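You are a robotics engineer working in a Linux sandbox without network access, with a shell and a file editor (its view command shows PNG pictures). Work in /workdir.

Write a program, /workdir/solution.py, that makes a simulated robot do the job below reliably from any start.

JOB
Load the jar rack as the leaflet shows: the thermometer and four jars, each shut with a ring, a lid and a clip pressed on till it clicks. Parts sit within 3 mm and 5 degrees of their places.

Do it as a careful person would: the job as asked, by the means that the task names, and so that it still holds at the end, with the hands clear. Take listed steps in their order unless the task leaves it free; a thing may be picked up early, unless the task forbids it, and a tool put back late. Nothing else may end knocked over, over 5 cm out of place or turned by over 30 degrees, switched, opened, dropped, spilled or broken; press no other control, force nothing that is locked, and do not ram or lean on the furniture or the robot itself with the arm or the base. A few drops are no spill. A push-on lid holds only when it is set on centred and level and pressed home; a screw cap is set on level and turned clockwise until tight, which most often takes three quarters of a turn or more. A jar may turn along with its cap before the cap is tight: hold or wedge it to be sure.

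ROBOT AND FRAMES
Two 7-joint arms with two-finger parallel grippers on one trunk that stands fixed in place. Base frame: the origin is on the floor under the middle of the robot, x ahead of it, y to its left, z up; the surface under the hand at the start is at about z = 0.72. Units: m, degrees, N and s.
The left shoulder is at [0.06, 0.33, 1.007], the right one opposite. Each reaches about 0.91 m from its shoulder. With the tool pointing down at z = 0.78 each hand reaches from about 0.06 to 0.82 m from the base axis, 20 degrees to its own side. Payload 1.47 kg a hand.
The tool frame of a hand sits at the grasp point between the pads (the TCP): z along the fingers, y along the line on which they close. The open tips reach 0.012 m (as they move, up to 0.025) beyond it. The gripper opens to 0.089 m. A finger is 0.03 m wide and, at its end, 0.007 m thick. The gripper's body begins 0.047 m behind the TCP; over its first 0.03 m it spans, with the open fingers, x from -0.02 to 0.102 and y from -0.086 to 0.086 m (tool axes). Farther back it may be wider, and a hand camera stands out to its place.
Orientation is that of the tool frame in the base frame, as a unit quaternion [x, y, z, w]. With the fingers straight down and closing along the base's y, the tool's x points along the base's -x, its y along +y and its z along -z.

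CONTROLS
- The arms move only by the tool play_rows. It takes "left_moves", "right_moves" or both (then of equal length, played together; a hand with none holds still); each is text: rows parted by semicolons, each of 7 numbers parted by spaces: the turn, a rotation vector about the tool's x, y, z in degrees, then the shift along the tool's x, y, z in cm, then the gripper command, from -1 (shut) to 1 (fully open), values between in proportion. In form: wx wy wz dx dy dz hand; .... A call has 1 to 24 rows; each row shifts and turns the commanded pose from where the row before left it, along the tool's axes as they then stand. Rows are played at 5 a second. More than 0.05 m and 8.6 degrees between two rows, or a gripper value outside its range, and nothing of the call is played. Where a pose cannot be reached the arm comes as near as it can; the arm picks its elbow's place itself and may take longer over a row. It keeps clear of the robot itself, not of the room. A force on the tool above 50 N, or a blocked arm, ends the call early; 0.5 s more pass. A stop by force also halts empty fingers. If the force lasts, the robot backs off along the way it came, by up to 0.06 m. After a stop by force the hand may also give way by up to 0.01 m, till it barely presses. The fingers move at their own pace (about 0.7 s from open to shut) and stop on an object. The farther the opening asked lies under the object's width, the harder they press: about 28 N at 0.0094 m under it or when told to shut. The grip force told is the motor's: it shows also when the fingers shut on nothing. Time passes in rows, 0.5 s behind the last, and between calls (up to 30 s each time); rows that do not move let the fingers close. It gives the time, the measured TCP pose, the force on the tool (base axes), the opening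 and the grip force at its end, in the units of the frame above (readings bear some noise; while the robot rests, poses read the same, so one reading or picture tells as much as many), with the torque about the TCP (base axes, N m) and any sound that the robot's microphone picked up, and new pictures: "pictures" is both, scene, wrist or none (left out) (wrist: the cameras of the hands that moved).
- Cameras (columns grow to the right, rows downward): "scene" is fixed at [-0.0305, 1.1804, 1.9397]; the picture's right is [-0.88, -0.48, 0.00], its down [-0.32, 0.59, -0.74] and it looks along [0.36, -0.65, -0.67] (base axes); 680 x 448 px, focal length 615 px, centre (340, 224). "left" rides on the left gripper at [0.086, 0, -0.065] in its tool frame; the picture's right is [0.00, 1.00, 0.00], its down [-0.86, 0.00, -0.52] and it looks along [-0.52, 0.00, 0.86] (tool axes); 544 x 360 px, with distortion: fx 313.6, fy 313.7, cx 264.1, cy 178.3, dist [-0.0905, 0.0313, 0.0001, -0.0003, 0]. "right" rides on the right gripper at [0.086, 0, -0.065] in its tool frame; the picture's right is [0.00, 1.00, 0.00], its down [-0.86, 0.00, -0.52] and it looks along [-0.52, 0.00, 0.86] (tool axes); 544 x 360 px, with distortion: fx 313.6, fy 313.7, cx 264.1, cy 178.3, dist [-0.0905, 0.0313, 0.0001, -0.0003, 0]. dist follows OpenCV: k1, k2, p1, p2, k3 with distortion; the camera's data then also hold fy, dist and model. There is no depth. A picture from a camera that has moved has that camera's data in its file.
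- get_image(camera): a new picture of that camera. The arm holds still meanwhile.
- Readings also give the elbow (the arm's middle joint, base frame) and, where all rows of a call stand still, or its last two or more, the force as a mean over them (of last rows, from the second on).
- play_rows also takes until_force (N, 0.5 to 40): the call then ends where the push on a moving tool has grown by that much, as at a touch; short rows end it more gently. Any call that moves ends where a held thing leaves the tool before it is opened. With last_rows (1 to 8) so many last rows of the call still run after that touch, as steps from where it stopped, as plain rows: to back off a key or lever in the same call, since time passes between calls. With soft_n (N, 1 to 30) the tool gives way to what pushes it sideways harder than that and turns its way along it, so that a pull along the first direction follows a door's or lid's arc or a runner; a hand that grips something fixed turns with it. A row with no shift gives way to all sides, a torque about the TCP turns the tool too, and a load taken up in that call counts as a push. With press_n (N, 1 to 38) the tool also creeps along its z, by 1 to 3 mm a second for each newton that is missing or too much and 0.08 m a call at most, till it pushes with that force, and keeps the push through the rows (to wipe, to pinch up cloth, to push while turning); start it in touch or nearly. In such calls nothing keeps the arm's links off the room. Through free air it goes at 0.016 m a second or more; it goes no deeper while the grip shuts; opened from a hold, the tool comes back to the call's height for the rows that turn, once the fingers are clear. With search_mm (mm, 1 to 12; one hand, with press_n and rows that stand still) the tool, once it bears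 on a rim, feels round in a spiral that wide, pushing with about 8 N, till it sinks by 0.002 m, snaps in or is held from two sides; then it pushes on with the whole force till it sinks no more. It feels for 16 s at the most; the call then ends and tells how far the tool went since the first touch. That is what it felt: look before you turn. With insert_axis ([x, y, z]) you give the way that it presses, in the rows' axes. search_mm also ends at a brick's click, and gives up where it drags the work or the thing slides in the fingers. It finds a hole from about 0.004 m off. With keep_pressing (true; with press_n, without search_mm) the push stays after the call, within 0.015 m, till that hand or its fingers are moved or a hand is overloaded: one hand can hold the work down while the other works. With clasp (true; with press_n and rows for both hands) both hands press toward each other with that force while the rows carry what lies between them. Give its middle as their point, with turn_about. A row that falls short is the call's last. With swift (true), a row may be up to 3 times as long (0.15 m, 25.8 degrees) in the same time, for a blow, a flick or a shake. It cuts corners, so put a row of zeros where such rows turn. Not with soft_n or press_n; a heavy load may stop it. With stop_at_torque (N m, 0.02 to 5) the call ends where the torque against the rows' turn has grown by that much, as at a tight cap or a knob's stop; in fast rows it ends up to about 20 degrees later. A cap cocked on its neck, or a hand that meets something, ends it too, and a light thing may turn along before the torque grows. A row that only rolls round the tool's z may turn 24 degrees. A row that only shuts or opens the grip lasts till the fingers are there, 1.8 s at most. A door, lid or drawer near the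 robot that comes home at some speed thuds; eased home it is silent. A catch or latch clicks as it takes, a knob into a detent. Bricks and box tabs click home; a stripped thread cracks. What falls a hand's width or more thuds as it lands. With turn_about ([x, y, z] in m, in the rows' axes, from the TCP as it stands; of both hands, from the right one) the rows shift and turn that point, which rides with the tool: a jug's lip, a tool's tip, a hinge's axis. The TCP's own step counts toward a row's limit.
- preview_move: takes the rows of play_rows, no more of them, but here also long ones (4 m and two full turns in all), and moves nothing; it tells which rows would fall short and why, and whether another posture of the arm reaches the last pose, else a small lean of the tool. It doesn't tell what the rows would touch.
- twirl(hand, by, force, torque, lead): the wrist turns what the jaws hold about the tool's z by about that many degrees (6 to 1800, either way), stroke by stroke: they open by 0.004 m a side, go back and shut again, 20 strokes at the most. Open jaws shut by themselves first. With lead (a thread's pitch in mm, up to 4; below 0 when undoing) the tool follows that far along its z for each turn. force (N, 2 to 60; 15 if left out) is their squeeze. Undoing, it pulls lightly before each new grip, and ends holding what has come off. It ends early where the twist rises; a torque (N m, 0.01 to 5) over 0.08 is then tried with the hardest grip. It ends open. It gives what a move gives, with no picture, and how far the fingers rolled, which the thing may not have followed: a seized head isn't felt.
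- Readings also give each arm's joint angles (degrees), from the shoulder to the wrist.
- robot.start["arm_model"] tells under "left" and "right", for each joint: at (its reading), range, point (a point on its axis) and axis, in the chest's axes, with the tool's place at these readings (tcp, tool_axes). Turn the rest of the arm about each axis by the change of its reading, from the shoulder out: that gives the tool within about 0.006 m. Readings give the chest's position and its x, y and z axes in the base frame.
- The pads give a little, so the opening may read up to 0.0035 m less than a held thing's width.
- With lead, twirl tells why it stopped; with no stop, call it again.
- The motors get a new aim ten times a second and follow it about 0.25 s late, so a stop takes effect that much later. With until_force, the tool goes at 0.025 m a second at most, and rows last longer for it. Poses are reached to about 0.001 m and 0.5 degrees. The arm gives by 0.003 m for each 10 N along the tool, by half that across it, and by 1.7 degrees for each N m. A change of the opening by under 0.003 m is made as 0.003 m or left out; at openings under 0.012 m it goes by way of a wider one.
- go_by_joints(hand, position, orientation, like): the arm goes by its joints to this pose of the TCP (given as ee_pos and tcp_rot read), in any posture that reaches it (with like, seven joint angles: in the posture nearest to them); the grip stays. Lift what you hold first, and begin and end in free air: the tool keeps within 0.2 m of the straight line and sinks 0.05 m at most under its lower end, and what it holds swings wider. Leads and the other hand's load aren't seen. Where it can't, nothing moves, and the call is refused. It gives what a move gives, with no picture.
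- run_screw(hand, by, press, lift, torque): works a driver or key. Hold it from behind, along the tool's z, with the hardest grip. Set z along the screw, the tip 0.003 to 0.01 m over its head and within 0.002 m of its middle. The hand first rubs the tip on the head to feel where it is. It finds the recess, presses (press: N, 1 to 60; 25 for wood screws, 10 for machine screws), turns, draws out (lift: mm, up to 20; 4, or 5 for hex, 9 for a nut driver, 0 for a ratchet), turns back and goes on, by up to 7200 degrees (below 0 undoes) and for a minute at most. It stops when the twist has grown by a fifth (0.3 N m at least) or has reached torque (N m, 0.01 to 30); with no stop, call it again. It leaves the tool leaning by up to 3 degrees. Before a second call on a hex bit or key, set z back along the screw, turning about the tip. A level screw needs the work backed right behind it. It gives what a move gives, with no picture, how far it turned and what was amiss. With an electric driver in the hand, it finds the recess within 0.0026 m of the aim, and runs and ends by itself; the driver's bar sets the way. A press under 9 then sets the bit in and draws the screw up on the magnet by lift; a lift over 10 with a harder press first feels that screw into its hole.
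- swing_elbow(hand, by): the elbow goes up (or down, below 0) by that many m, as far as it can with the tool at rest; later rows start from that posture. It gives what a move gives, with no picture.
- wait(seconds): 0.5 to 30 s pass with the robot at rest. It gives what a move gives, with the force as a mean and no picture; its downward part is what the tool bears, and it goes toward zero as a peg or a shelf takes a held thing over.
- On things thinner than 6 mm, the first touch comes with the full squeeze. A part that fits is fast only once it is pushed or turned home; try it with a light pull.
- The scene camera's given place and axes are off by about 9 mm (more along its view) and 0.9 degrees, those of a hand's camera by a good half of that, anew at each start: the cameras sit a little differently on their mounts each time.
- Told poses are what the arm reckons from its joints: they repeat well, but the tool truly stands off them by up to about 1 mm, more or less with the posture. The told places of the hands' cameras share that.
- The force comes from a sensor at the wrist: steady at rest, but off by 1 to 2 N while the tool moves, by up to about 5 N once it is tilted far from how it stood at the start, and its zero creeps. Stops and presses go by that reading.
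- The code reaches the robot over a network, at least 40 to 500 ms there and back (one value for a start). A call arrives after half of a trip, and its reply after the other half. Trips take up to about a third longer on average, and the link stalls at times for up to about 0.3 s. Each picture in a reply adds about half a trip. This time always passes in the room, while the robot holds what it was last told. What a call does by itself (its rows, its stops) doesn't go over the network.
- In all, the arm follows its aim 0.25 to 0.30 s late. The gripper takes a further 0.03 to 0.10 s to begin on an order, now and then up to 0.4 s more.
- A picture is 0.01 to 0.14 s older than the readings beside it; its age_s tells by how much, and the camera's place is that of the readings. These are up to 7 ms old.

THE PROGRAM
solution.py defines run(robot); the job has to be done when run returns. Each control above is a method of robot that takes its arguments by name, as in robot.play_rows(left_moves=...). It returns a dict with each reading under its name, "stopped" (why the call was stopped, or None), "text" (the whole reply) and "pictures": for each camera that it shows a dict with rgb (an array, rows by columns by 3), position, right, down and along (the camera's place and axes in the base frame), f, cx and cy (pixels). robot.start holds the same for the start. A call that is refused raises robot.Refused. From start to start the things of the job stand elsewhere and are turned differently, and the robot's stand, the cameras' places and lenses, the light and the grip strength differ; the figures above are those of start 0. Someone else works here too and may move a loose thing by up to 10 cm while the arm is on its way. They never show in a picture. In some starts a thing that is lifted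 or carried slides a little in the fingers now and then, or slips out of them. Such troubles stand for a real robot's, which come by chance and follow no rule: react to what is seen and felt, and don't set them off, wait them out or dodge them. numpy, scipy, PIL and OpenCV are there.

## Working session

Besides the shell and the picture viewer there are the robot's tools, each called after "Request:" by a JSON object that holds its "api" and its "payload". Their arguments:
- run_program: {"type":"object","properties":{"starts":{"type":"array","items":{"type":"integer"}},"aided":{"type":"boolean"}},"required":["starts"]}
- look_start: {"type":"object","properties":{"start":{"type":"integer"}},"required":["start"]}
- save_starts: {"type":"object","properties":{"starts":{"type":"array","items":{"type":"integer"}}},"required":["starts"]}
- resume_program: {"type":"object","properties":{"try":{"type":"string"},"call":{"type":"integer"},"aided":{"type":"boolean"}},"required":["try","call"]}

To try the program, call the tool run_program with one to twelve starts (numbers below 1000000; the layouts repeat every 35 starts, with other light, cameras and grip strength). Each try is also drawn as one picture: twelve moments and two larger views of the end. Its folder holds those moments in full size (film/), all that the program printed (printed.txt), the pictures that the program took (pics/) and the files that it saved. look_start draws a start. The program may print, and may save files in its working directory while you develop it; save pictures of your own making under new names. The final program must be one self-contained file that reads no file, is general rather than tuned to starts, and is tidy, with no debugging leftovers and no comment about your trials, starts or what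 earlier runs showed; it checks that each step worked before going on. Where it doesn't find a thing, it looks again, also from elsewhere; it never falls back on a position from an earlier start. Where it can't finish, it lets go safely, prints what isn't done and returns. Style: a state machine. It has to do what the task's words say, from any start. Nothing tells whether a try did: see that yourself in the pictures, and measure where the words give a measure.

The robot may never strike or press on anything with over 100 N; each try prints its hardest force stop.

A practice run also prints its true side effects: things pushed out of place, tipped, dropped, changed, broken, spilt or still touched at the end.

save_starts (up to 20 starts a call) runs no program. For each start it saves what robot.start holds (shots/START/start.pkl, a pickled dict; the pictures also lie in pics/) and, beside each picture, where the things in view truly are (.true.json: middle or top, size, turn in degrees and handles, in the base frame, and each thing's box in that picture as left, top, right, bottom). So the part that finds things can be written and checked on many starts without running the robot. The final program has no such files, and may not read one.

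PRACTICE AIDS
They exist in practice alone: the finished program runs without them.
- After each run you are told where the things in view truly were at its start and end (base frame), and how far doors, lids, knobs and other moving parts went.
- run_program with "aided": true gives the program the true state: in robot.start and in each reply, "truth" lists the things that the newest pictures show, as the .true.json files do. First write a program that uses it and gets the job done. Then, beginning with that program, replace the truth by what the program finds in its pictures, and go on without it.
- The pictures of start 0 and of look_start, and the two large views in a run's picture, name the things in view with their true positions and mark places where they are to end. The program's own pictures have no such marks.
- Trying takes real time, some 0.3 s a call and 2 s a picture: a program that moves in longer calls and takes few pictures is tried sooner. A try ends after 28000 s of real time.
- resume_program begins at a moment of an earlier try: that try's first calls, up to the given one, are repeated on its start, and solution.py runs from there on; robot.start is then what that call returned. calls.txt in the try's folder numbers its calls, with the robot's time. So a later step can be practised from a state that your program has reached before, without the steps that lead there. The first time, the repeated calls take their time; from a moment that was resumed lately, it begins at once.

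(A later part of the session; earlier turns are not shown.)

```bash
cd /workdir; cat src/f_plan.py
```

```text
# ---------------------------------------------------------------- room for the hand

HOVER = 0.07
HAND_BODY = np.concatenate([solid.skin(0.016) for solid in (
    Block((-22, 33), (-52, 52), (-100, -47)), Block((-38, 40), (-52, 52), (-145, -100)),
    Block((-57, -30), (-18, 18), (-120, -72)), Block((38, 72), (-15, 15), (-125, -90)),
    Block((72, 103), (-15, 15), (-100, -59)), Block((103, 116), (-15, 15), (-100, -75)),
    Drum(42, (-200, -145)), Drum(55, (-300, -200)))])


@cache
def hand_cloud(width, slack):
    """The hand while it opens from a width by a slack a side: points, and the room they need beside and below."""
    fingers = finger_solids(width, slack)
    gap = 1000 * (width + 2 * slack)
    knuckles = [Block((-10, 10), sorted((side * 500 * width, side * (58 + gap / 3))), (-75, -24 - 370 * width))
                for side in (-1, 1)]
    return [(np.concatenate([solid.skin(0.004) for solid in fingers[::3]]), 0.0015, 0.0),
            (np.concatenate([solid.skin(0.007) for solid in fingers[1::3] + fingers[2::3] + knuckles]), 0.003, 0.002),
            (HAND_BODY, 0.0075, 0.003)]


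def backed_off(tools, by=0.02):
    """Tool poses drawn back along the pads, as nearly upward as may be."""
    closing = tools[..., :3, 1]
    return shifted(tools, by * unit(Z - closing * closing[..., 2:]))


class Ground:
    """The height of everything on the table, as a map."""
    CELL = 0.0015
    XS, YS = np.arange(0.05, 1.2, CELL), around(0.95, CELL)

    def __init__(self, clutter, things=()):
        self.height = np.broadcast_to(clutter, (len(self.XS), len(self.YS))).astype(np.float32)
        self.widened = [self.height]
        for thing in things:
            solids, inverse = thing.kind.shape.solids, np.linalg.inv(thing.frame)
            i, j = self.cells(apply(thing.frame, np.concatenate([solid.corners for solid in solids])))
            rows, columns = slice(max(i.min() - 1, 0), i.max() + 2), slice(max(j.min() - 1, 0), j.max() + 2)
            tops, patch = grid(self.XS[rows], self.YS[columns], [TABLE + 0.5]), self.height[rows, columns]
            hit = first_hit(solids, apply(inverse, tops), apply(inverse, tops - 0.5 * Z), -0.0002)
            patch[:] = np.maximum(patch, TABLE + 0.5 - 0.0002 - 0.5 * hit.reshape(patch.shape))

    def cells(self, points):
        return tuple(np.clip((points[..., i] - axis[0]) / self.CELL + 0.5, 0, len(axis) - 1).astype(int)
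                     for i, axis in enumerate((self.XS, self.YS)))

    def under(self, points, margin):
        """The greatest height within a margin of each point."""
        steps = round(margin / self.CELL)
        while len(self.widened) <= steps:
            brush = cv2.getStructuringElement(cv2.MORPH_CROSS if len(self.widened) % 2 == 0 else cv2.MORPH_RECT, (3, 3))
            self.widened.append(cv2.dilate(self.widened[-1], brush))
        return self.widened[steps][self.cells(points)]

    def clearance(self, tools, cloud):
        """How far each pose could sink before the cloud lacks room; only the sign counts once it is below zero."""
        room = np.full(len(tools), np.inf)
        for points, beside, below in cloud:
            alive = np.flatnonzero(room > 0)
            for first in range(0, len(alive), 200):
                part = alive[first:first + 200]
                places = apply(tools[part], points)
                room[part] = np.minimum(room[part], np.min(places[..., 2] - self.under(places, beside), 1) - below)
        return room

    def room_to_grip(self, tools, width, slack):
        """The hand's clearance at gripping poses and on its way into them."""
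        room = self.clearance(tools, hand_cloud(width, slack))
        slanted = (room > 0) & (np.abs(tools[:, 2, 1]) > 0.1)
        room[slanted] = np.minimum(room[slanted], self.clearance(backed_off(tools[slanted]), hand_cloud(width, slack)))
        return room

    def strain(self, arm, tools):
        """As Arm.solve, but also without a way where the forearm would come near something."""
        q, strain = arm.solve(tools)
        joints = arm.forward(q)[1]
        forearm = joints[:, 4, None] + np.linspace(0, 1, 7)[:, None] * (joints[:, 3] - joints[:, 4])[:, None]
        clear = np.all(forearm[..., 2] - 0.07 > self.under(forearm, 0.045), 1)
        return q, np.where(clear, strain, np.inf)

    def open_spots(self, count=7):
        """Flat places with much room round them, within easy reach."""
        height = self.height[::4, ::4]
        brush = cv2.getStructuringElement(cv2.MORPH_ELLIPSE, (21, 21))
        flat = (cv2.dilate(height, brush) - cv2.erode(height, brush) < 0.001) & (height < BOARD + 0.001)
        room = ndimage.distance_transform_edt(height < BOARD + 0.004) * 4 * self.CELL
        spots = np.c_[grid(self.XS[::4], self.YS[::4]), height.ravel()]
        merit = np.where(flat, np.minimum(room, 0.16), -np.inf).ravel() - 0.3 * apart(spots, (0.5, 0))
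        found = []
        while len(found) < count and np.isfinite(merit.max()):
            found.append(spots[np.argmax(merit)])
            merit[apart(spots, found[-1]) < 0.12] = -np.inf
        return found


def find_clutter(views, things):
    """Heights for whatever else covers the table, and for all that is not seen to be table."""
    points = grid(Ground.XS[::4], Ground.YS[::4], [TABLE])
    known = Ground(TABLE, things).under(points, 0.012) > TABLE + 0.001
    bare = known | np.any([(view.paint("table", pixels) > 0.3) & view.sees(pixels)
                           for view in views for pixels in [view.project(points)]], 0)
    covered = ndimage.binary_opening(~bare.reshape(-1, len(Ground.YS[::4])), np.ones((5, 5)))
    rise = np.minimum(ndimage.distance_transform_edt(covered) * 4 * Ground.CELL * 0.8, 0.05)
    return TABLE + np.kron(rise, np.ones((4, 4)))[:len(Ground.XS), :len(Ground.YS)]


# ---------------------------------------------------------------- grips

@dataclass(eq=False)
class Hold:
    """Two faces of a thing for the pads (sizes in mm).

    The jaws close along the axis across the middle; the hand comes from the given angles round that axis.
    The face holds samples of the faces, of which the pads should cover as many as wanted.
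    The hold bears the thing up to the given tilt.
    """
    axis: np.ndarray
    middle: tuple
    width: float
    face: np.ndarray
    wanted: int
    angles: range
    cost: float = 0.0
    seats: bool = True
    tilt: float = 181


def rim_hold(width, low, high, wanted, angles, **more):
    return Hold(Y, (0, 0, (low + high) / 2), width, grid([0], [0], np.arange(low + 0.25, high, 0.5)),
                2 * wanted, angles, **more)


BLOCK_SIDE = grid(around(10, 2), [0], np.arange(10, 21, 2))
HOLDS = {
    JAR: [rim_hold(54, 25, 30, 5, range(-40, 41, 10), tilt=25),
          rim_hold(48, -22, 18, 24, range(-150, 151, 10), cost=0.5)],
    RING: [rim_hold(54, -1.5, 1.5, 3, range(-35, 36, 7))],
    LID: [rim_hold(54, -8, 2.8, 8, range(-40, 41, 8)), rim_hold(20, 4, 8, 3, range(-10, 11, 10), cost=1.5)],
    CLIP: [Hold(Y, (0, 0, 15), 12, BLOCK_SIDE, 45, range(-40, 41, 10)),
           Hold(X, (0, 0, -3), 60.6, grid([0], around(5, 1), np.arange(-19, 10, 2)), 50, range(-180, 180, 10), 0.5),
           Hold(Z, (0, 0, 14.85), 12.3, grid(around(10, 2), around(5, 1), [14.85]), 70,
                (*range(-140, -39, 10), *range(40, 141, 10)), 0.3, False),
           Hold(Y, (0, 0, 15), 12, BLOCK_SIDE, 45, range(140, 221, 10), 1, False),
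           Hold(X, (29.2, 0, -8), 2.2, grid([29.2], around(5, 1), np.arange(-19, 6, 2)), 60, range(40, 321, 10), 2, False)],
    THERMOMETER: [rim_hold(17.2, 52.5, 64, 11, range(-40, 41, 10)),
                  rim_hold(15, 15, 45, 20, range(-120, 121, 10), cost=1)]}


class Grips:
    """All grips on a kind of thing: the tool's pose in the thing's frame, the hold, and how poor the grip is."""

    def __init__(self, kind):
        turns, rows = [], []
        places = grid(around(12, 4), (-6, -3, 0, 2, 4, 6, 8, 11, 14, 18)) / 1000
        for index, hold in enumerate(HOLDS[kind]):
            width, front = hold.width / 1000, X if hold.axis is Z else -Z
            for angle, flip in product(hold.angles, (1,) if kind.spins or hold.axis is Y else (1, -1)):
                closing, along = flip * hold.axis, turn(hold.axis, angle * DEG) @ front
                rot = np.c_[np.cross(closing, along), closing, along]
                middles = np.c_[places[:, 0], 0 * places[:, 0], tip_depth(width) - places[:, 1]]
                tools = pose(rot, np.array(hold.middle) / 1000 - middles @ rot.T)
                x, _, z = np.moveaxis(apply(np.linalg.inv(tools), hold.face / 1000), -1, 0)
                cover = np.sum((np.abs(x) < 0.013) & (np.abs(tip_depth(width) - 0.014 - z) < 0.013), 1) / hold.wanted
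                skin = apply(np.linalg.inv(tools), kind.shape.skin)
                blocked = np.any([np.all((skin > solid.low + 0.0004) & (skin < solid.high - 0.0004), -1).any(1)
                                  for solid in finger_solids(width + 0.0004, 0.003) + [PALM]], 0)
                cost = hold.cost + 2 * np.clip(1 - cover, 0, 1) ** 2 + (places[:, 0] / 0.025) ** 2
                rows += [(tool, len(turns), index, poor) for tool, poor, good
                         in zip(tools, cost, (cover > 0.35) & ~blocked) if good]
                turns.append(pose(rot, np.array(hold.middle) / 1000 - 0.012 * along))
        self.kind, self.turns = kind, np.array(turns)
        self.tools, self.turn, self.hold, self.cost = map(np.array, zip(*rows))
        self.seats = np.array([hold.seats for hold in HOLDS[kind]])[self.hold]
        self.spins = pose(headings(15 if kind.spins else 180), 0 * Z)

    def options(self, frames, arms, ground, failures=()):
        """The cost of each grip for each resting pose and arm, and the spin of the thing that gives it."""
        frames = frames[:, None] @ self.spins
        rough = frames[:, :, None] @ self.turns
        down = rough[..., 2, 2] < -np.cos(66 * DEG)
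        down &= np.abs(rough[..., 2, 1]) < np.sin(42 * DEG)
        strain = np.full((len(arms),) + down.shape, np.inf)
        for own, arm in zip(strain, arms):
            near = down & (np.linalg.norm(place_of(rough) - 0.25 * rough[..., :3, 2] - arm.shoulder, axis=-1) < 0.72)
            if near.any():
                own[near] = ground.strain(arm, shifted(rough[near], 0.04 * Z))[1]
        strain = (strain + 0.8 * (1 + rough[..., 2, 2]) + 2 * rough[..., 2, 1] ** 2)[..., self.turn]
        cramp = np.full(strain.shape[1:], np.inf)
        for index, hold in enumerate(HOLDS[self.kind]):
            borne = tilt_of(frames)[..., None] < hold.tilt * DEG
            which = np.nonzero(np.isfinite(strain).any(0) & (self.hold == index) & borne)
            tools = frames[which[:2]] @ self.tools[which[2]]
            room = ground.room_to_grip(tools, hold.width / 1000, SLACKS[-1])
            fits = room > 0.0007
            cost = np.where(fits, 0.8 * ramp(room, 0.0025, 0.0007), np.inf)
            cost[fits] += 0.5 * (ground.room_to_grip(tools[fits], hold.width / 1000, SLACKS[1]) < 0.0007)
            for failure in failures:
                cost += 1.5 * ((np.linalg.norm(place_of(tools) - place_of(failure), axis=1) < 0.02)
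                               & (np.sum(tools[:, :3, :3] * failure[:3, :3], (1, 2)) > 2.85))
            cramp[which] = cost
        cost = np.moveaxis(strain + cramp, 0, 1)
        return cost.min(2), cost.argmin(2)


PALM = Block((-25, 36), (-55, 55), (-100, -43))
SLACKS = 0.010, 0.0065, 0.0035
grips_on = cache(Grips)


@dataclass(eq=False)
class Move:
    """One pick and place: to a seat, or (seat None) to a free spot for a better grip."""
    thing: Thing
    arm: Arm
    hold: Hold
    grip: np.ndarray
    source: np.ndarray
    target: np.ndarray
    seat: int
    cost: float


def levelled(thing):
    """The thing's frame; if it is round, spun so that its x is level."""
    frame = thing.frame
    if not thing.kind.spins or tilt_of(frame) < 0.01:
        return frame
    level = unit(np.cross(Z, frame[:3, 2]))
    return pose(np.c_[level, np.cross(frame[:3, 2], level), frame[:3, 2]], thing.place)


def plan_move(things, seats, arms, ground_without, failures):
    """The first move of the cheapest way to bring one of the things to one of the seats, or None."""
    kind, ground = things[0].kind, ground_without(None)
    grips = grips_on(kind)
    step_cost = 2 + grips.cost
    sources = np.array([levelled(thing) for thing in things])
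    picks, pick_spins = map(np.concatenate, zip(*[grips.options(source[None], arms, ground_without(thing), failures)
                                                  for thing, source in zip(things, sources)]))
    targets = np.array(list(seats.values()))
    places, place_spins = grips.options(shifted(targets, kind.drop * Z), arms, ground, failures)
    places = np.where(grips.seats, places, np.inf)
    hardest = np.argsort(-np.minimum(places.min((1, 2)), 99) * np.isfinite(places.min((1, 2))))[0]
    onward = np.where(np.arange(len(targets)) == hardest, 0, np.inf)
    if np.min(picks.min(0) + places[hardest] + step_cost) > 5:
        stages = np.concatenate([shifted(kind.resting(turns, spot[2]), spot * (1, 1, 0))
                                 for spot in ground.open_spots() for turns in kind.stands])
        more, more_spins = grips.options(stages, arms, ground, failures)
        targets, places, place_spins = (np.concatenate(both) for both in
                                        ((targets, stages), (places, more), (place_spins, more_spins)))
        onward = np.r_[onward, np.full(len(stages), np.inf)]
        for _ in range(3):
            ahead = np.min(places + onward[:, None, None], 0) + step_cost
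            onward[len(seats):] = np.min(more + ahead, (1, 2))
    ahead = places + onward[:, None, None]
    total = picks + ahead.min(0) + step_cost
    if not np.isfinite(total.min()):
        return None
    thing, arm, grip = np.unravel_index(np.argmin(total), total.shape)
    target = np.argmin(ahead[:, arm, grip])
    return Move(things[thing], arms[arm], HOLDS[kind][grips.hold[grip]], grips.tools[grip],
                sources[thing] @ grips.spins[pick_spins[thing, arm, grip]],
                targets[target] @ grips.spins[place_spins[target, arm, grip]],
                list(seats)[target] if target < len(seats) else None, total.min())
```

```bash
cd /workdir; cat src/g_job.py; cat dev/wrap.py dev/mk.py
```

```text
# ---------------------------------------------------------------- what is where

SEAT_HEIGHTS = {JAR: 0.049, RING: 0.0805, LID: 0.089, CLIP: 0.090, THERMOMETER: 0.078}
TUBE = len(CUPS)


class Bench:
    """What is known of the table: the furniture, the loose parts, and the stack of parts on each seat of the rack."""

    def __init__(self):
        self.furniture, self.loose, self.stacks = {}, [], [[] for _ in range(TUBE + 1)]
        self.clutter = TABLE + 0.28

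    @property
    def things(self):
        return [*self.furniture.values(), *self.loose, *sum(self.stacks, [])]

    def others(self, thing):
        return [other for other in self.things if other is not thing]

    def ground(self, without=None):
        return Ground(self.clutter, self.others(without))

    def missing(self, kind):
        return kind.count - sum(thing.kind is kind for thing in self.things)

    def seat_frame(self, kind, seat):
        """Where a part belongs. The rack's x is kept on the side of its square that lies nearest to the base's y."""
        rack, stack = self.furniture[RACK].frame, self.stacks[seat]
        middle = apply(rack, np.c_[np.r_[CUPS, [[0, 0]]] / 1000, np.zeros(TUBE + 1)])[seat]
        if stack and stack[0].kind is not kind:
            middle = stack[PARTS.index(LID) if kind is CLIP else 0].place
        return pose(rack[:3, :3], (*middle[:2], TABLE + SEAT_HEIGHTS[kind]))

    def open_seats(self, kind):
        level, seats = (0, [TUBE]) if kind is THERMOMETER else (PARTS.index(kind), range(TUBE))
        return {seat: self.seat_frame(kind, seat) for seat in seats if len(self.stacks[seat]) == level}

    @property
    def due(self):
        """The kind of part whose turn it is."""
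        return next((kind for kind in PARTS if self.open_seats(kind)), None)

    def move_rack(self, frame):
        rack = self.furniture[RACK]
        frame = max(frame @ pose(headings(90), 0 * Z), key=lambda option: option[:3, 0] @ rack.frame[:3, 0])
        for thing in sum(self.stacks, []):
            thing.frame = frame @ np.linalg.inv(rack.frame) @ thing.frame
        rack.frame = frame


# ---------------------------------------------------------------- moving and looking

TOUCH = 4.0
SURVEY_SPOTS = (((0.52, 0.33, 1.21), (0.62, 0.28, TABLE), 0), ((0.76, 0.33, 1.20), (0.68, 0.28, TABLE), 0),
                ((0.66, 0.06, 1.20), (0.69, 0.08, TABLE), -15))


class Body:
    """Both arms with their cameras. One works while the other is parked."""

    def __init__(self, robot, bench):
        self.robot, self.bench = robot, bench
        self.arms = [Arm(robot, side) for side in ("left", "right")]
        self.lenses = {arm: Lens() for arm in self.arms}
        self.parked = set()
        self.load = None

    def park(self, arm):
        if arm not in self.parked:
            self.sweep(arm, pose(turn(Z, arm.outward * 40 * DEG) @ FINGERS_DOWN, (0.32, arm.outward * 0.56, 1.10)))
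            self.parked.add(arm)

    def travel(self, arm, goal):
        for other in self.arms:
            if other is not arm:
                self.park(other)
        self.parked.discard(arm)
        self.sweep(arm, goal)

    def sweep(self, arm, goal):
        """Takes the tool to a pose the way its joints would go, but high enough over everything."""
        start, end = arm.joints, arm.solve(goal[None])[0][0]
        count = max(np.abs(end - start).max() / (8 * DEG), np.linalg.norm(place_of(goal - arm.aim)) / 0.03)
        share = np.linspace(0, 1, int(count) + 2)[:, None]
        way, joints, _ = arm.forward(start + share * (end - start))
        way = shifted(way, (1 - share) * place_of(arm.aim - way[0]) + share * place_of(goal - way[-1]))
        way[0], way[-1] = arm.aim, goal
        points = [part[0] for part in hand_cloud(arm.gap, 0.0)]
        points += [apply(self.load.frame, self.load.kind.shape.skin)] if self.load else []
        need = -self.bench.ground().clearance(way, [(np.concatenate(points), 0.02, 0.02)])
        steps = np.arange(len(way))
        lift = np.maximum(need - 0.02 * np.abs(steps - steps[:, None]), 0).max(1)
        route = list(shifted(way, lift[:, None] * Z))[int(lift[0] < 0.002):] + [goal] * int(lift[-1] > 0)
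        self.check(arm.play(route, step=0.048, rest=1))
        droop = joints[-1, 3, 2] - arm.read("elbow")[2]
        if droop > 0.03:
            arm.reading = self.robot.swing_elbow(hand=arm.side, by=float(droop))
        if np.linalg.norm(place_of(arm.measured - goal)) > 0.006 or angle_between(arm.measured, goal) > 3 * DEG:
            arm.jump(goal, end)

    @staticmethod
    def check(stopped):
        if stopped:
            raise Trouble(f"a move was stopped: {stopped}")

    def look(self, arm):
        picture = self.robot.get_image(camera=arm.side)["pictures"][arm.side]
        return View(picture, self.lenses[arm], float(arm.read("finger_gap")))

    def look_at(self, point, distance, count=2, arms=None):
        """Pictures of a point from well apart, by the arm that gets there most easily."""
        heading, bearing, rise = (grid(range(0, 360, 30), range(0, 360, 30), (48, 60, 72, 88)) * DEG).T
        ways = np.c_[np.cos(rise) * np.cos(bearing), np.cos(rise) * np.sin(bearing), np.sin(rise)]
        tools, ground = tool_for_view(point + distance * ways, point, heading), self.bench.ground()
        sight = point + 0.01 * Z + np.arange(0.05, distance, 0.01)[:, None] * ways[:, None]
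        cost = 0.1 * np.sum(ground.under(sight, 0.009) > sight[..., 2], 1) + np.abs(rise - 60 * DEG)
        cost[ground.clearance(tools, [(part[0], 0.02, 0.02) for part in hand_cloud(FULL_GAP, 0.0)]) < 0] = np.inf
        options = {arm: ground.strain(arm, tools) for arm in arms or self.arms}
        arm = min(options, key=lambda arm: np.sort(cost + options[arm][1])[20] + 0.5 * (arm in self.parked))
        (q, strain), views = options[arm], []
        for _ in range(count):
            total = cost + strain + 0.4 * np.abs(q - arm.joints).max(1)
            if not np.isfinite(total.min()):
                break
            self.travel(arm, tools[np.argmin(total)])
            views.append(self.look(arm))
            cost = cost + 4 * ramp(ways @ ways[np.argmin(total)], np.cos(50 * DEG), 1)
        return views

    def lower(self, arm, desired, view, beyond=0.0):
        """Goes down to a pose as seen in the view, and beyond it, till a touch. Returns the height left over it."""
        goal = pose(arm.aim[:3, :3] @ view.tool[:3, :3].T @ desired[:3, :3],
                    place_of(desired + arm.aim - view.tool))
        entry = backed_off(goal)
        self.check(arm.play([shifted(entry, (arm.aim[2, 3] - entry[2, 3]) * Z)], rest=1))
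        sag = arm.aim[2, 3] - arm.measured[2, 3]
        creep = [backed_off(goal, by) for by in spaced(-beyond, 0.006, 0.002)[::-1]]
        arm.play([entry] + creep, step=0.01, until_force=TOUCH)
        return arm.measured[2, 3] + sag - goal[2, 3]

    def rise(self, arm):
        self.check(arm.play([backed_off(arm.aim), shifted(backed_off(arm.aim), (HOVER - 0.02) * Z)], step=0.015, rest=1))

    def opening(self, tool, width, without=None):
        """The widest handy opening of the fingers round a thing."""
        ground = self.bench.ground(without)
        return width + 2 * next((slack for slack in SLACKS if ground.room_to_grip(tool[None], width, slack)[0] > 0),
                                SLACKS[-1])

    @staticmethod
    def pinch_lightly(arm, width):
        """Feels for the opening at which the pads just hold a rubber ring; a harder grip squeezes it out."""
        gap = width - 0.002
        for _ in range(7):
            arm.play(gap=gap, rest=2)
            force = arm.read("grip_force")
            if 0.3 < force < 0.95:
                return
            arm.play(gap=gap + 0.006)
            gap += (force - 0.6) / 3000 if force > 0.15 else -0.0004
        raise Trouble("no light grip on the ring")

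    @staticmethod
    def press(arm):
        """Pushes down harder and harder till something clicks."""
        start, rest = arm.aim, arm.read("ft_force")
        for _ in range(8):
            stopped = arm.play([shifted(arm.aim, -0.004 * Z)], step=0.002)
            clicked = "snap" in arm.reading["text"]
            if clicked or stopped or np.linalg.norm(arm.read("ft_force") - rest) > 36:
                break
        arm.play([shifted(start, (arm.measured[2, 3] - start[2, 3]) * Z)], step=0.005, rest=1)
        return clicked


# ---------------------------------------------------------------- the state machine

class Job:
    """Each state is a method that returns the next one."""
    MOST_TROUBLES, MOST_MOVES, MOST_ROUNDS = 25, 60, 3

    def __init__(self, robot):
        self.bench = Bench()
        self.body = Body(robot, self.bench)
        self.hints, self.failures, self.move = [], [], None
        self.troubles = self.moves = self.rounds = 0

    def run(self):
        state = self.survey
        while state:
            try:
                state = state()
            except (Trouble, self.body.robot.Refused) as trouble:
                print(f"Trouble: {trouble}.")
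                self.troubles += 1
                state = self.recover if self.troubles < self.MOST_TROUBLES else self.finish

    def survey(self):
        """Looks over the whole table from high up."""
        body, bench = self.body, self.bench
        aside = 0.04 * self.rounds * np.array([-1, (-1) ** self.rounds, 0])
        self.rounds += 1
        views, close_ups = {arm: [] for arm in body.arms}, {}
        for arm, lens in body.lenses.items():
            mirror = np.array([1, arm.outward, 1])
            for eye, target, heading in SURVEY_SPOTS:
                body.travel(arm, tool_for_view(eye * mirror + aside, target * mirror, heading * arm.outward * DEG))
                views[arm].append(body.look(arm))
            if not bench.furniture:
                arm.play(gap=0.03, rest=2)
                close_ups[arm] = [views[arm][-1], body.look(arm)]
                arm.play(gap=FULL_GAP)
                learn_table(lens, views[arm])
                find_mount(lens, close_ups[arm])
        high = sum(views.values(), [])
        furniture = {kind: find_furniture(kind, high) for kind in FURNITURE}
        if any(thing.score < kind.sure for kind, thing in furniture.items()):
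            return self.survey if self.rounds < self.MOST_ROUNDS else self.finish
        if bench.furniture:
            bench.move_rack(furniture.pop(RACK).frame)
        else:
            rack = furniture[RACK]
            rack.frame = max(rack.frame @ pose(headings(90), 0 * Z), key=lambda option: option[1, 0])
        bench.furniture.update(furniture)
        bench.loose, bench.clutter = [], TABLE + 0.15
        for arm in reversed(close_ups):
            around_rack = body.look_at(bench.furniture[RACK].place, 0.33, 3, [arm])
            calibrate(body.lenses[arm], close_ups[arm], views[arm] + around_rack,
                      [bench.furniture[kind] for kind in (RACK, JAR_BOARD, LID_BOARD)])
        self.sort_out(high)
        return self.search

    def sort_out(self, views):
        """Takes what is plain to see for known, and notes the rest for a closer look."""
        bench, self.hints = self.bench, []
        for kind in PARTS:
            if bench.missing(kind):
                planes = Planes(views, (0.62, 0), (0.33, 0.66))
                for thing in find_parts(kind, planes, bench.things)[:2 * kind.count + 1]:
                    if kind.spins and tilt_of(thing.frame) < 0.01 and thing.score > 0.5 and bench.missing(kind):
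                        bench.loose.append(thing)
                    else:
                        self.hints.append(thing)
        bench.clutter = find_clutter(views, bench.things + self.hints)

    def search(self):
        """Takes a close look at the next place where a missing part may be."""
        bench = self.bench
        self.hints = [hint for hint in self.hints if bench.missing(hint.kind) and all(
            np.linalg.norm(hint.place - thing.place) > 0.02 or not hint.score for thing in bench.loose)]
        if not self.hints:
            return self.choose
        hint = self.hints.pop(0)
        views = self.body.look_at(hint.place, 0.19 if hint.score else 0.27)
        if not views:
            return self.search
        planes = Planes(views, hint.place, (0.03, 0.03) if hint.score else (0.15, 0.15))
        found = find_parts(hint.kind, planes, bench.things)
        if not hint.score:
            self.hints[:0] = found[:2]
        elif found:
            thing = refit(hint.kind, found[0].frame, views, bench.things, tips=[0] if hint.kind.spins else TIPS)
            if thing.score > hint.kind.sure * (1.3 if self.rounds == 1 else 1):
                bench.loose.append(thing)
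        return self.search

    def choose(self):
        """Picks the next part, its grip and where it goes."""
        bench = self.bench
        kind = bench.due
        if kind is None:
            return self.review
        things = [thing for thing in bench.loose if thing.kind is kind]
        self.move = things and plan_move(things, bench.open_seats(kind), self.body.arms, bench.ground, self.failures)
        self.moves += 1
        if self.move and self.moves < self.MOST_MOVES:
            return self.grasp
        return self.survey if self.rounds < self.MOST_ROUNDS else self.finish

    def lose(self, place, kind):
        self.hints.insert(0, Thing(kind, pose(np.eye(3), place)))

    def grasp(self):
        """Looks at the part from just above, goes down round it and lifts it."""
        body, bench, move = self.body, self.bench, self.move
        arm, thing, kind, width = move.arm, move.thing, move.thing.kind, move.hold.width / 1000
        body.travel(arm, shifted(backed_off(move.source @ move.grip), (HOVER - 0.02) * Z))
        view = body.look(arm)
        seen = narrow(kind, move.source[None], [view], 0.004, FLAT * looseness(kind), bench.others(thing))
        source = spun_like(seen, move.source)
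        if seen.score < 0.8 * kind.sure or apart(seen.place, thing.place) > 0.006:
            bench.loose.remove(thing)
            self.lose(thing.place, kind)
            return self.search
        thing.frame, move.source = source, source
        arm.play(gap=body.opening(source @ move.grip, width, thing))
        self.failures.append(source @ move.grip)
        bench.loose.remove(thing)
        self.lose(thing.place, kind)
        if body.lower(arm, source @ move.grip, view) > 0.003:
            raise Trouble(f"the fingers met something on their way down to the {kind.name}")
        if kind is RING:
            body.pinch_lightly(arm, width)
        else:
            arm.play(gap=max(width - 0.0095, 0), rest=2)
        if not -0.006 < arm.read("finger_gap") - width < 0.004:
            raise Trouble(f"the fingers did not close on the {kind.name}")
        body.load = Thing(kind, np.linalg.inv(move.grip))
        body.rise(arm)
        self.failures.pop()
        return self.carry

    def carry(self):
        """Brings the part over its place, and measures both there till the way down is known."""
        body, move = self.body, self.move
        arm, kind = move.arm, move.thing.kind
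        tool = move.target @ move.grip
        for _ in range(4):
            hover = shifted(backed_off(tool), (HOVER - 0.02) * Z)
            body.travel(arm, hover)
            view = body.look(arm)
            self.hints[0].frame = shifted(self.hints[0].frame, 0)
            body.load = measure_load(body.load, view)
            if move.seat is not None:
                self.measure_seat(move.seat, view)
                seat = self.bench.seat_frame(kind, move.seat)
                move.target = max(seat @ pose(headings(180), 0 * Z), key=lambda option: option[:3, 0] @ move.target[:3, 0])
            former, tool = tool, tool_for_load(body.load, shifted(move.target, kind.drop * Z), tool)
            if apart(place_of(tool), place_of(former)) < 0.005 and angle_between(tool, former) < 4 * DEG:
                return partial(self.put, tool, view)
        raise Trouble(f"the {kind.name} keeps shifting in the fingers")

    def measure_seat(self, seat, view):
        bench, load = self.bench, self.body.load
        held = [Thing(load.kind, view.tool @ load.frame)]
        rack = bench.furniture[RACK]
        seen = narrow(RACK, rack.frame[None], [view], 0.004, FLAT * looseness(RACK), bench.others(rack) + held)
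        if seen.score > 0.5 * RACK.sure:
            bench.move_rack(seen.frame)
        elif not bench.stacks[seat]:
            raise Trouble("the rack is not where it was")
        for thing in bench.stacks[seat][-2 if load.kind is LID else -1:]:
            seen = narrow(thing.kind, thing.frame[None], [view], 0.003, FLAT * looseness(thing.kind),
                          bench.others(thing) + held)
            if seen.score < 0.5 * thing.kind.sure or apart(seen.place, thing.place) > 0.005:
                raise Trouble(f"the {thing.kind.name} is not on its seat")
            thing.frame = seen.frame

    def put(self, tool, view):
        """Sets the part down till it bears, presses a clip home, and lets go."""
        body, move = self.body, self.move
        arm, kind = move.arm, move.thing.kind
        left = body.lower(arm, tool, view, beyond=0.0 if kind.drop else 0.006)
        if left > (0.005 if kind is CLIP else 0.003):
            body.rise(arm)
            raise Trouble(f"the {kind.name} stopped {1000 * left:.0f} mm short of its place")
        if kind is CLIP and move.seat is not None and not body.press(arm):
            body.rise(arm)
            raise Trouble("the clip did not click")
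        self.hints.pop(0)
        self.let_go(move.target)
        return self.verify

    def let_go(self, frame):
        body, move = self.body, self.move
        body.load = None
        move.arm.play(gap=body.opening(move.arm.aim, move.hold.width / 1000), rest=1)
        body.rise(move.arm)
        move.arm.play(gap=FULL_GAP, rest=1)

    def verify(self):
        """Looks whether the part lies as it was set down."""
        bench, move = self.bench, self.move
        kind, view = move.thing.kind, self.body.look(move.arm)
        thing = lies_at(kind, move.target, [view], bench.things, 0.01 if move.seat is None else 0.003)
        if not thing:
            self.lose(place_of(move.target), kind)
            raise Trouble(f"the {kind.name} does not lie as it should")
        (bench.loose if move.seat is None else bench.stacks[move.seat]).append(thing)
        return self.choose

    def recover(self):
        """Sets down what the hand holds, and gets clear."""
        body, move = self.body, self.move
        if body.load:
            tool = tool_for_load(body.load, move.source, move.source @ move.grip)
            body.travel(move.arm, shifted(backed_off(tool), (HOVER - 0.02) * Z))
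            body.lower(move.arm, tool, body.look(move.arm), beyond=0.004)
            self.let_go(move.source)
        for arm in body.arms:
            if arm.gap < FULL_GAP:
                arm.play(gap=body.opening(arm.aim, move.hold.width / 1000), rest=1)
                body.rise(arm)
                arm.play(gap=FULL_GAP, rest=1)
        return self.search if self.bench.furniture else self.survey

    def review(self):
        return self.finish

    def finish(self):
        for arm in self.body.arms:
            self.body.park(arm)
        undone = [kind.name for kind in PARTS if sum(thing.kind is kind for thing in sum(self.bench.stacks, [])) < kind.count]
        print(f"Not done: {', '.join(undone)}." if undone else "The rack is loaded.")


def run(robot):
    Job(robot).run()


# ======== dev wrapper (not part of the final program)
import pickle, time as _time, traceback
_LOG = open('log.txt', 'w'); _S = dict(n=0, t=0.0, truth=[], job=None, depth=0, cpu=_time.process_time())
_NAMES = {'jar rack': 'rack', 'cherry jar': 'jar', 'rubber sealing ring': 'ring', 'glass jar lid': 'lid', 'preserving thermometer': 'thermometer', 'spring clip': 'clip'}
np.set_printoptions(precision=1, suppress=True, linewidth=200)
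def _log(*a): _LOG.write(' '.join(map(str, a)) + '\n'); _LOG.flush()
def _desc(t):
    if t is None: return 'None'
    s = '%s %.2f (%.1f %.1f %.1f) t%.1f' % (t.kind.name[:5], t.score, *(1000 * t.place), tilt_of(t.frame) / DEG)
    if not t.kind.spins: s += ' y%.1f' % (np.arctan2(t.frame[1, 0], t.frame[0, 0]) / DEG)
    tr = [x for x in _S['truth'] if _NAMES.get(x['name']) == t.kind.name and apart(x['centre'], t.place) < .02 and abs(x['centre'][2] - t.place[2]) < .04]
    if tr: s += ' ERR %s t%s y%s' % (1000 * (t.place - tr[0]['centre']), tr[0]['tilt'], tr[0]['yaw'])
    return s
def _wrapfit(name):
    f = globals()[name]
    def g(*a, **k):
        _S['depth'] += name in ('refit', 'find_parts', 'find_furniture')
        try: r = f(*a, **k)
        finally: _S['depth'] -= name in ('refit', 'find_parts', 'find_furniture')
        if _S['depth'] == 0:
            for t in (r[:6] if isinstance(r, list) else [r]):
                _log('    ', name, _desc(t)); _S.setdefault('fits', []).append((_S.get('pic'), name, t.kind.name, t.frame.copy(), t.score))
        return r
    globals()[name] = g
for _n in ('narrow', 'refit', 'find_parts', 'find_furniture'): _wrapfit(_n)
class _Spy:
    def __init__(s, r): s.r = r; s.start = r.start; s.Refused = r.Refused
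    def __getattr__(s, name):
        def g(**k):
            _S['n'] += 1
            try: r = getattr(s.r, name)(**k)
            except s.r.Refused as e: _log('  REFUSED', name, e); raise
            _S['t'] = r.get('t', _S['t'])
            if r.get('truth'): _S['truth'] = r['truth']
            if name == 'get_image':
                p = dict(r['pictures'][k['camera']]); _S['pic'] = _S['n']; cv2.imwrite('v%04d.jpg' % _S['n'], p.pop('rgb')[..., ::-1], [1, 95])
                j = _S['job']; arm = [a for a in j.body.arms if a.side == k['camera']][0]; l = j.body.lenses[arm]
                _S.setdefault('pics', {})[_S['n']] = dict(pic=p, side=arm.side, gap=float(arm.read('finger_gap')), mount=l.mount.copy(), table=l.table, truth=r.get('truth'), aim=arm.aim.copy(), things=[(t.kind.name, t.frame.copy()) for t in j.bench.things], load=j.body.load and (j.body.load.kind.name, j.body.load.frame))
                _log('  #%d look %s' % (_S['n'], arm.side), np.round(arm.joints / DEG).astype(int))
            else:
                side = k.get('hand') or ('left' if 'left_moves' in k else 'right')
                notes = [l for l in r['text'].split('\n') if any(w in l for w in ('heard', 'short', 'left the', 'slid', 'slip'))]
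                mv = k.get(side + '_moves', '')
                if name != 'play_rows' or r['stopped'] or notes or 'until_force' in k or _S.get('loud') or float(r[side + '_grip_force']) > .25 and mv.count(';') < 3:
                    _log('  #%d %s %s' % (_S['n'], name, k.get('by', '')), 1000 * np.array(r[side + '_ee_pos']), 'F', np.array(r[side + '_ft_force']), 'gap %.1f/%.2f %.2fN' % (1000 * r[side + '_finger_gap'], (float(mv.split()[-1]) + 1) * 44.45 if mv else 0, r[side + '_grip_force']), (r['stopped'] or '')[:60], *[n[:90] for n in notes])
            return r
        return g
def _wrapstate(name):
    f = getattr(Job, name)
    def g(self, *a):
        _S['job'] = self
        _log('%s #%d t=%.0f cpu=%.0f' % (name.upper(), _S['n'], _S['t'], _time.process_time() - _S['cpu']))
        try: r = f(self, *a)
        except Trouble as e: _log('  TROUBLE', e); raise
        finally: pickle.dump(dict(pics=_S.get('pics'), fits=_S.get('fits')), open('dev.pkl', 'wb'))
        m = self.move
        if name == 'choose' and m:
            tl = lambda f: round(np.arccos(np.clip(-(f @ m.grip)[2, 2], -1, 1)) / DEG * np.sign((f @ m.grip)[2, 0] + 1e-6))
            _log('  MOVE', _desc(m.thing), m.arm.side, 'hold', HOLDS[m.thing.kind].index(m.hold), '%d>%d' % (tl(m.source), tl(m.target)), 'seat', m.seat, 1000 * place_of(m.target), 't%.0f' % (tilt_of(m.target) / DEG), 'held', 1000 * place_of(np.linalg.inv(m.grip)), 'cost %.1f' % m.cost)
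        return r
    g.__name__ = name; setattr(Job, name, g)
for _n in _STATES: _wrapstate(_n)
_ml = measure_load
def measure_load(load, view):
    r = _ml(load, view); _log('    load', 1000 * r.place, 'change', 1000 * (r.place - load.place), rotvec(r.frame[:3, :3] @ load.frame[:3, :3].T) / DEG); return r
_lower = Body.lower
def _lo(self, *a, **k):
    r = _lower(self, *a, **k); _log('    left', np.round(1000 * r, 1)); return r
Body.lower = _lo
def run(robot):
    try: Job(_Spy(robot)).run()
    except Exception: _log(traceback.format_exc()); print(traceback.format_exc()[-600:])
    _log('END t=%.0f' % _S['t'])
# mk.py [final] : builds solution.py
import sys,glob,re
src=''.join(open(p).read() for p in sorted(glob.glob('/workdir/src/[a-z]_*.py')))
if sys.argv[1:2]!=['final']:
    job=src[src.index('class Job'):]
    states=sorted(set(re.findall(r'(?:return|else|=|partial\() ?self\.(\w+)(?=[ ,\n])',job))&set(re.findall(r'def (\w+)',job)))
    src+='\n_STATES = %r\n'%states+open('/workdir/dev/wrap.py').read()
    for extra in sys.argv[1:]: src+=open('/workdir/dev/'+extra).read()
    print(states)
open('/workdir/solution.py','w').write(src); compile(src,'s','exec')
```

```bash
cd /workdir; python dev/mk.py; cat dev/pv.py dev/sheet.py dev/truths.py; ls runs | tail -5
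```

```text
['carry', 'choose', 'finish', 'grasp', 'put', 'recover', 'review', 'search', 'survey', 'verify']
# perception test helpers
import sys,os,time; sys.path.insert(0,'/workdir/dev')
os.environ['OPENBLAS_NUM_THREADS']='1'
from off import *; build(['a_base.py','b_arm.py','c_view.py','d_kinds.py','e_find.py']+[p for p in ('f_plan.py',) if os.path.exists('/workdir/src/'+p)]); from sol_dev import *
from data import load; from sheet import sheet
np.set_printoptions(precision=1,suppress=True,linewidth=170); cv2.setNumThreads(1)
ALL=(35,36,42,47,55,60,59,65,43,46,52,53,57,66,39)
NAMES={'jar rack':RACK,'cherry jar':JAR,'rubber sealing ring':RING,'glass jar lid':LID,'preserving thermometer':THERMOMETER,'spring clip':CLIP}
def views(s):
    d=load(s); L={'left':Lens(),'right':Lens()}; V=[]
    for v in d['views']:
        w=View(v['pic'],L[v['side']],v['gap']); w.tag=v['tag']; w.side=v['side']; V.append(w)
    return V,L,d['truth']
def draw(v,things,k=2,box=None):
    im=cv2.resize((255*(v.rgb[...,::-1]/255.)**.8).astype(np.uint8),None,fx=k,fy=k,interpolation=cv2.INTER_CUBIC)
    for t in things:
        P,T,sh=t.kind.shape.outline(t.frame,v.eye)
        for p in (v.project(P[sh])+.5)*k-.5:
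            if np.abs(p).max()<5000: cv2.circle(im,tuple((p*16).round().astype(int)),14,(0,255,0),-1,cv2.LINE_AA,4)
        p=(v.project(t.place[None])[0]*k)
        if np.abs(p).max()<5000: cv2.putText(im,'%.2f'%t.score,tuple(p.astype(int)),0,.45,(255,0,255),1)
    return im
def crop(v,things,c,half,size=300):
    k=size/2/(half*v.scale(c)); im=draw(v,things,k); u=(v.project(c[None])[0]+.5)*k
    return cv2.getRectSubPix(im,(size,size),(float(u[0]),float(u[1])))
def rmout():
    if os.path.exists('/workdir/out/a.png'): os.remove('/workdir/out/a.png')
def calibrated(s):
    V,L,T=views(s); c,fr=pickle.load(open(f'/tmp/cal_{s}.pkl','rb'))
    for k,l in L.items(): l.mount,l.table=c[k]
    return V,[Thing(k,f) for k,f in zip(FURNITURE,fr)],T
def report(found,T,kind):
    tr=[t for t in T if NAMES[t['name']] is kind]; out=[]; used=set()
    for f in found:
        d=[np.linalg.norm(f.place-t['centre']) for t in tr]; i=int(np.argmin(d))
        if d[i]<.025: used.add(i); out.append('%.2f/%.1f/%d'%(f.score,d[i]*1000,round(tilt_of(f.frame)/DEG-tr[i]['tilt'])))
        else: out.append('%.2f@%d,%d,%d,t%d'%(f.score,*(f.place*1000),tilt_of(f.frame)/DEG))
    return ' '.join(out+['MISS%s t%d'%(tr[i]['centre'],tr[i]['tilt']) for i in range(len(tr)) if i not in used])
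import sys,cv2,numpy as np
def sheet(paths,out,cols=2,scale=1.0,labels=None):
    ims=[]
    for i,p in enumerate(paths):
        im=cv2.imread(p) if isinstance(p,str) else p
        if scale!=1: im=cv2.resize(im,None,fx=scale,fy=scale,interpolation=cv2.INTER_CUBIC if scale>1 else cv2.INTER_AREA)
        im=im.copy()
        cv2.putText(im,str(labels[i]) if labels else (p[-28:] if isinstance(p,str) else str(i)),(4,16),0,0.55,(0,255,255),2)
        ims.append(im)
    h=max(i.shape[0] for i in ims);w=max(i.shape[1] for i in ims)
    rows=(len(ims)+cols-1)//cols
    S=np.zeros((rows*h,cols*w,3),np.uint8)
    for i,im in enumerate(ims):
        S[i//cols*h:i//cols*h+im.shape[0],i%cols*w:i%cols*w+im.shape[1]]=im
    cv2.imwrite(out,S)
if __name__=='__main__':
    sheet(sys.argv[4:],sys.argv[1],int(sys.argv[2]),float(sys.argv[3]))
import json,glob,sys,pickle
import numpy as np
def things(s):
    out=[]
    for c in ['scene','left','right']:
        for t in json.load(open(f'/workdir/shots/{s}/pics/000_{c}.true.json'))['things']:
            if not any(o['name']==t['name'] and o['centre']==t['centre'] for o in out): out.append(t)
    return out
if __name__=='__main__':
    for s in map(int,sys.argv[1:]):
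        st=pickle.load(open(f'/workdir/shots/{s}/start.pkl','rb'))
        print('== start',s,st['left_ee_pos'],st['right_ee_pos'],st['pictures']['scene']['position'])
        for t in sorted(things(s),key=lambda t:t['name']):
            print('  ',t['name'][:14].ljust(14),t['centre'],t['yaw'],t['tilt'],t['foot_top_z'],{k:v for k,v in t.items() if k not in('name','centre','yaw','tilt','foot_top_z','box','size')} or '', t['size'] if s<3 else '')
015_start60
015_start65
015_start66
016_start35
017_start35
```

Request:
{"api": "run_program", "payload": {"starts": [35,43], "aided": true}}

```text
start 35: the program ran to its end; ended at 938 s after 418 calls; force stops 0; side effects: none; picture: runs/018_start35/film.png
truly, at the start (base frame, m): jar rack middle [0.65, -0.006, 0.751], turned -94.0 degrees; cherry jar middle [0.623, 0.398, 0.769], turned -139.0 degrees; rubber sealing ring middle [0.537, 0.375, 0.74], turned -90.0 degrees; glass jar lid middle [0.577, -0.172, 0.737], turned -90.0 degrees; cherry jar middle [0.622, 0.28, 0.769], turned -90.0 degrees; rubber sealing ring middle [0.537, 0.312, 0.74], turned -90.0 degrees; glass jar lid middle [0.577, -0.257, 0.737], turned -90.0 degrees; cherry jar middle [0.707, 0.337, 0.769], turned 170.0 degrees; rubber sealing ring middle [0.537, 0.249, 0.74], turned -90.0 degrees; glass jar lid middle [0.667, -0.172, 0.737], turned -90.0 degrees; cherry jar middle [0.707, 0.254, 0.769], turned -111.0 degrees; rubber sealing ring middle [0.537, 0.186, 0.74], turned -90.0 degrees; glass jar lid middle [0.667, -0.257, 0.737], turned -90.0 degrees; preserving thermometer middle [0.692, 0.19, 0.798], turned -90.0 degrees; spring clip middle [0.513, -0.31, 0.735], turned -145.0 degrees; spring clip middle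 [0.759, -0.351, 0.733], turned 88.0 degrees
truly, at the end (base frame, m): jar rack middle [0.652, -0.02, 0.751], turned -97.0 degrees; cherry jar middle [0.7, 0.018, 0.769], turned -169.0 degrees; rubber sealing ring middle [0.484, 0.267, 0.742], turned -75.0 degrees; glass jar lid middle [0.577, -0.172, 0.737], turned -90.0 degrees; cherry jar middle [0.614, 0.029, 0.769], turned -51.0 degrees; rubber sealing ring middle [0.5, 0.207, 0.743], turned -75.0 degrees; glass jar lid middle [0.577, -0.257, 0.737], turned -90.0 degrees; cherry jar middle [0.69, -0.068, 0.769], turned 118.0 degrees; rubber sealing ring middle [0.515, 0.147, 0.745], turned -76.0 degrees; glass jar lid middle [0.667, -0.172, 0.737], turned -90.0 degrees; cherry jar middle [0.768, 0.147, 0.746], turned -2.0 degrees; rubber sealing ring middle [0.531, 0.087, 0.747], turned -75.0 degrees; glass jar lid middle [0.667, -0.257, 0.737], turned -90.0 degrees; preserving thermometer middle [0.676, 0.133, 0.804], turned -76.0 degrees; spring clip middle [0.513, -0.31, 0.735], turned -145.0 degrees; spring clip middle [0.759, -0.351, 0.733], turned 88.0 degrees
Trouble: the fingers met something on their way down to the jar.
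Trouble: the fingers met something on their way down to the jar.
Trouble: the jar stopped 15 mm short of its place.
Trouble: the jar stopped 15 mm short of its place.
Trouble: the rack is not where it was.
Trouble: the fingers met something on their way down to the jar.
Not done: jar, ring, lid, clip, thermometer.

start 43: the program ran to its end; ended at 552 s after 213 calls; force stops 0; side effects: none; picture: runs/018_start43/film.png
truly, at the start (base frame, m): jar rack middle [0.645, 0.074, 0.751], turned -94.0 degrees; cherry jar middle [0.633, 0.439, 0.769], turned -173.0 degrees; rubber sealing ring middle [0.537, 0.425, 0.74], turned -90.0 degrees; glass jar lid middle [0.577, -0.122, 0.737], turned -90.0 degrees; cherry jar middle [0.626, 0.298, 0.769], turned -136.0 degrees; rubber sealing ring middle [0.537, 0.362, 0.74], turned -90.0 degrees; glass jar lid middle [0.577, -0.207, 0.737], turned -90.0 degrees; cherry jar middle [0.722, 0.437, 0.769], turned -36.0 degrees; rubber sealing ring middle [0.537, 0.299, 0.74], turned -90.0 degrees; glass jar lid middle [0.667, -0.122, 0.737], turned -90.0 degrees; cherry jar middle [0.812, 0.319, 0.745], turned -79.0 degrees; rubber sealing ring middle [0.537, 0.236, 0.74], turned -90.0 degrees; glass jar lid middle [0.658, -0.198, 0.737], turned 5.0 degrees; preserving thermometer middle [0.692, 0.24, 0.798], turned -90.0 degrees; spring clip middle [0.481, -0.29, 0.731], turned -41.0 degrees; spring clip middle [0.764, -0.158, 0.741], turned -178.0 degrees
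truly, at the end (base frame, m): jar rack middle [0.645, 0.074, 0.751], turned -94.0 degrees; cherry jar middle [0.598, 0.035, 0.769], turned -12.0 degrees; rubber sealing ring middle [0.515, 0.449, 0.74], turned -91.0 degrees; glass jar lid middle [0.577, -0.122, 0.737], turned -90.0 degrees; cherry jar middle [0.684, 0.029, 0.769], turned -155.0 degrees; rubber sealing ring middle [0.514, 0.386, 0.74], turned -91.0 degrees; glass jar lid middle [0.577, -0.207, 0.737], turned -90.0 degrees; cherry jar middle [0.604, 0.12, 0.769], turned 72.0 degrees; rubber sealing ring middle [0.512, 0.323, 0.74], turned -91.0 degrees; glass jar lid middle [0.667, -0.122, 0.737], turned -90.0 degrees; cherry jar middle [0.812, 0.319, 0.746], turned -78.0 degrees; rubber sealing ring middle [0.511, 0.26, 0.74], turned -91.0 degrees; glass jar lid middle [0.658, -0.198, 0.737], turned 5.0 degrees; preserving thermometer middle [0.661, 0.264, 0.798], turned -91.0 degrees; spring clip middle [0.481, -0.29, 0.731], turned -41.0 degrees; spring clip middle [0.764, -0.158, 0.741], turned -178.0 degrees
Trouble: a move was stopped: stopped in row 7 (left hand): the held thing left the tool; the commanded pose is now the measured one.
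Not done: jar, ring, lid, clip, thermometer.
```

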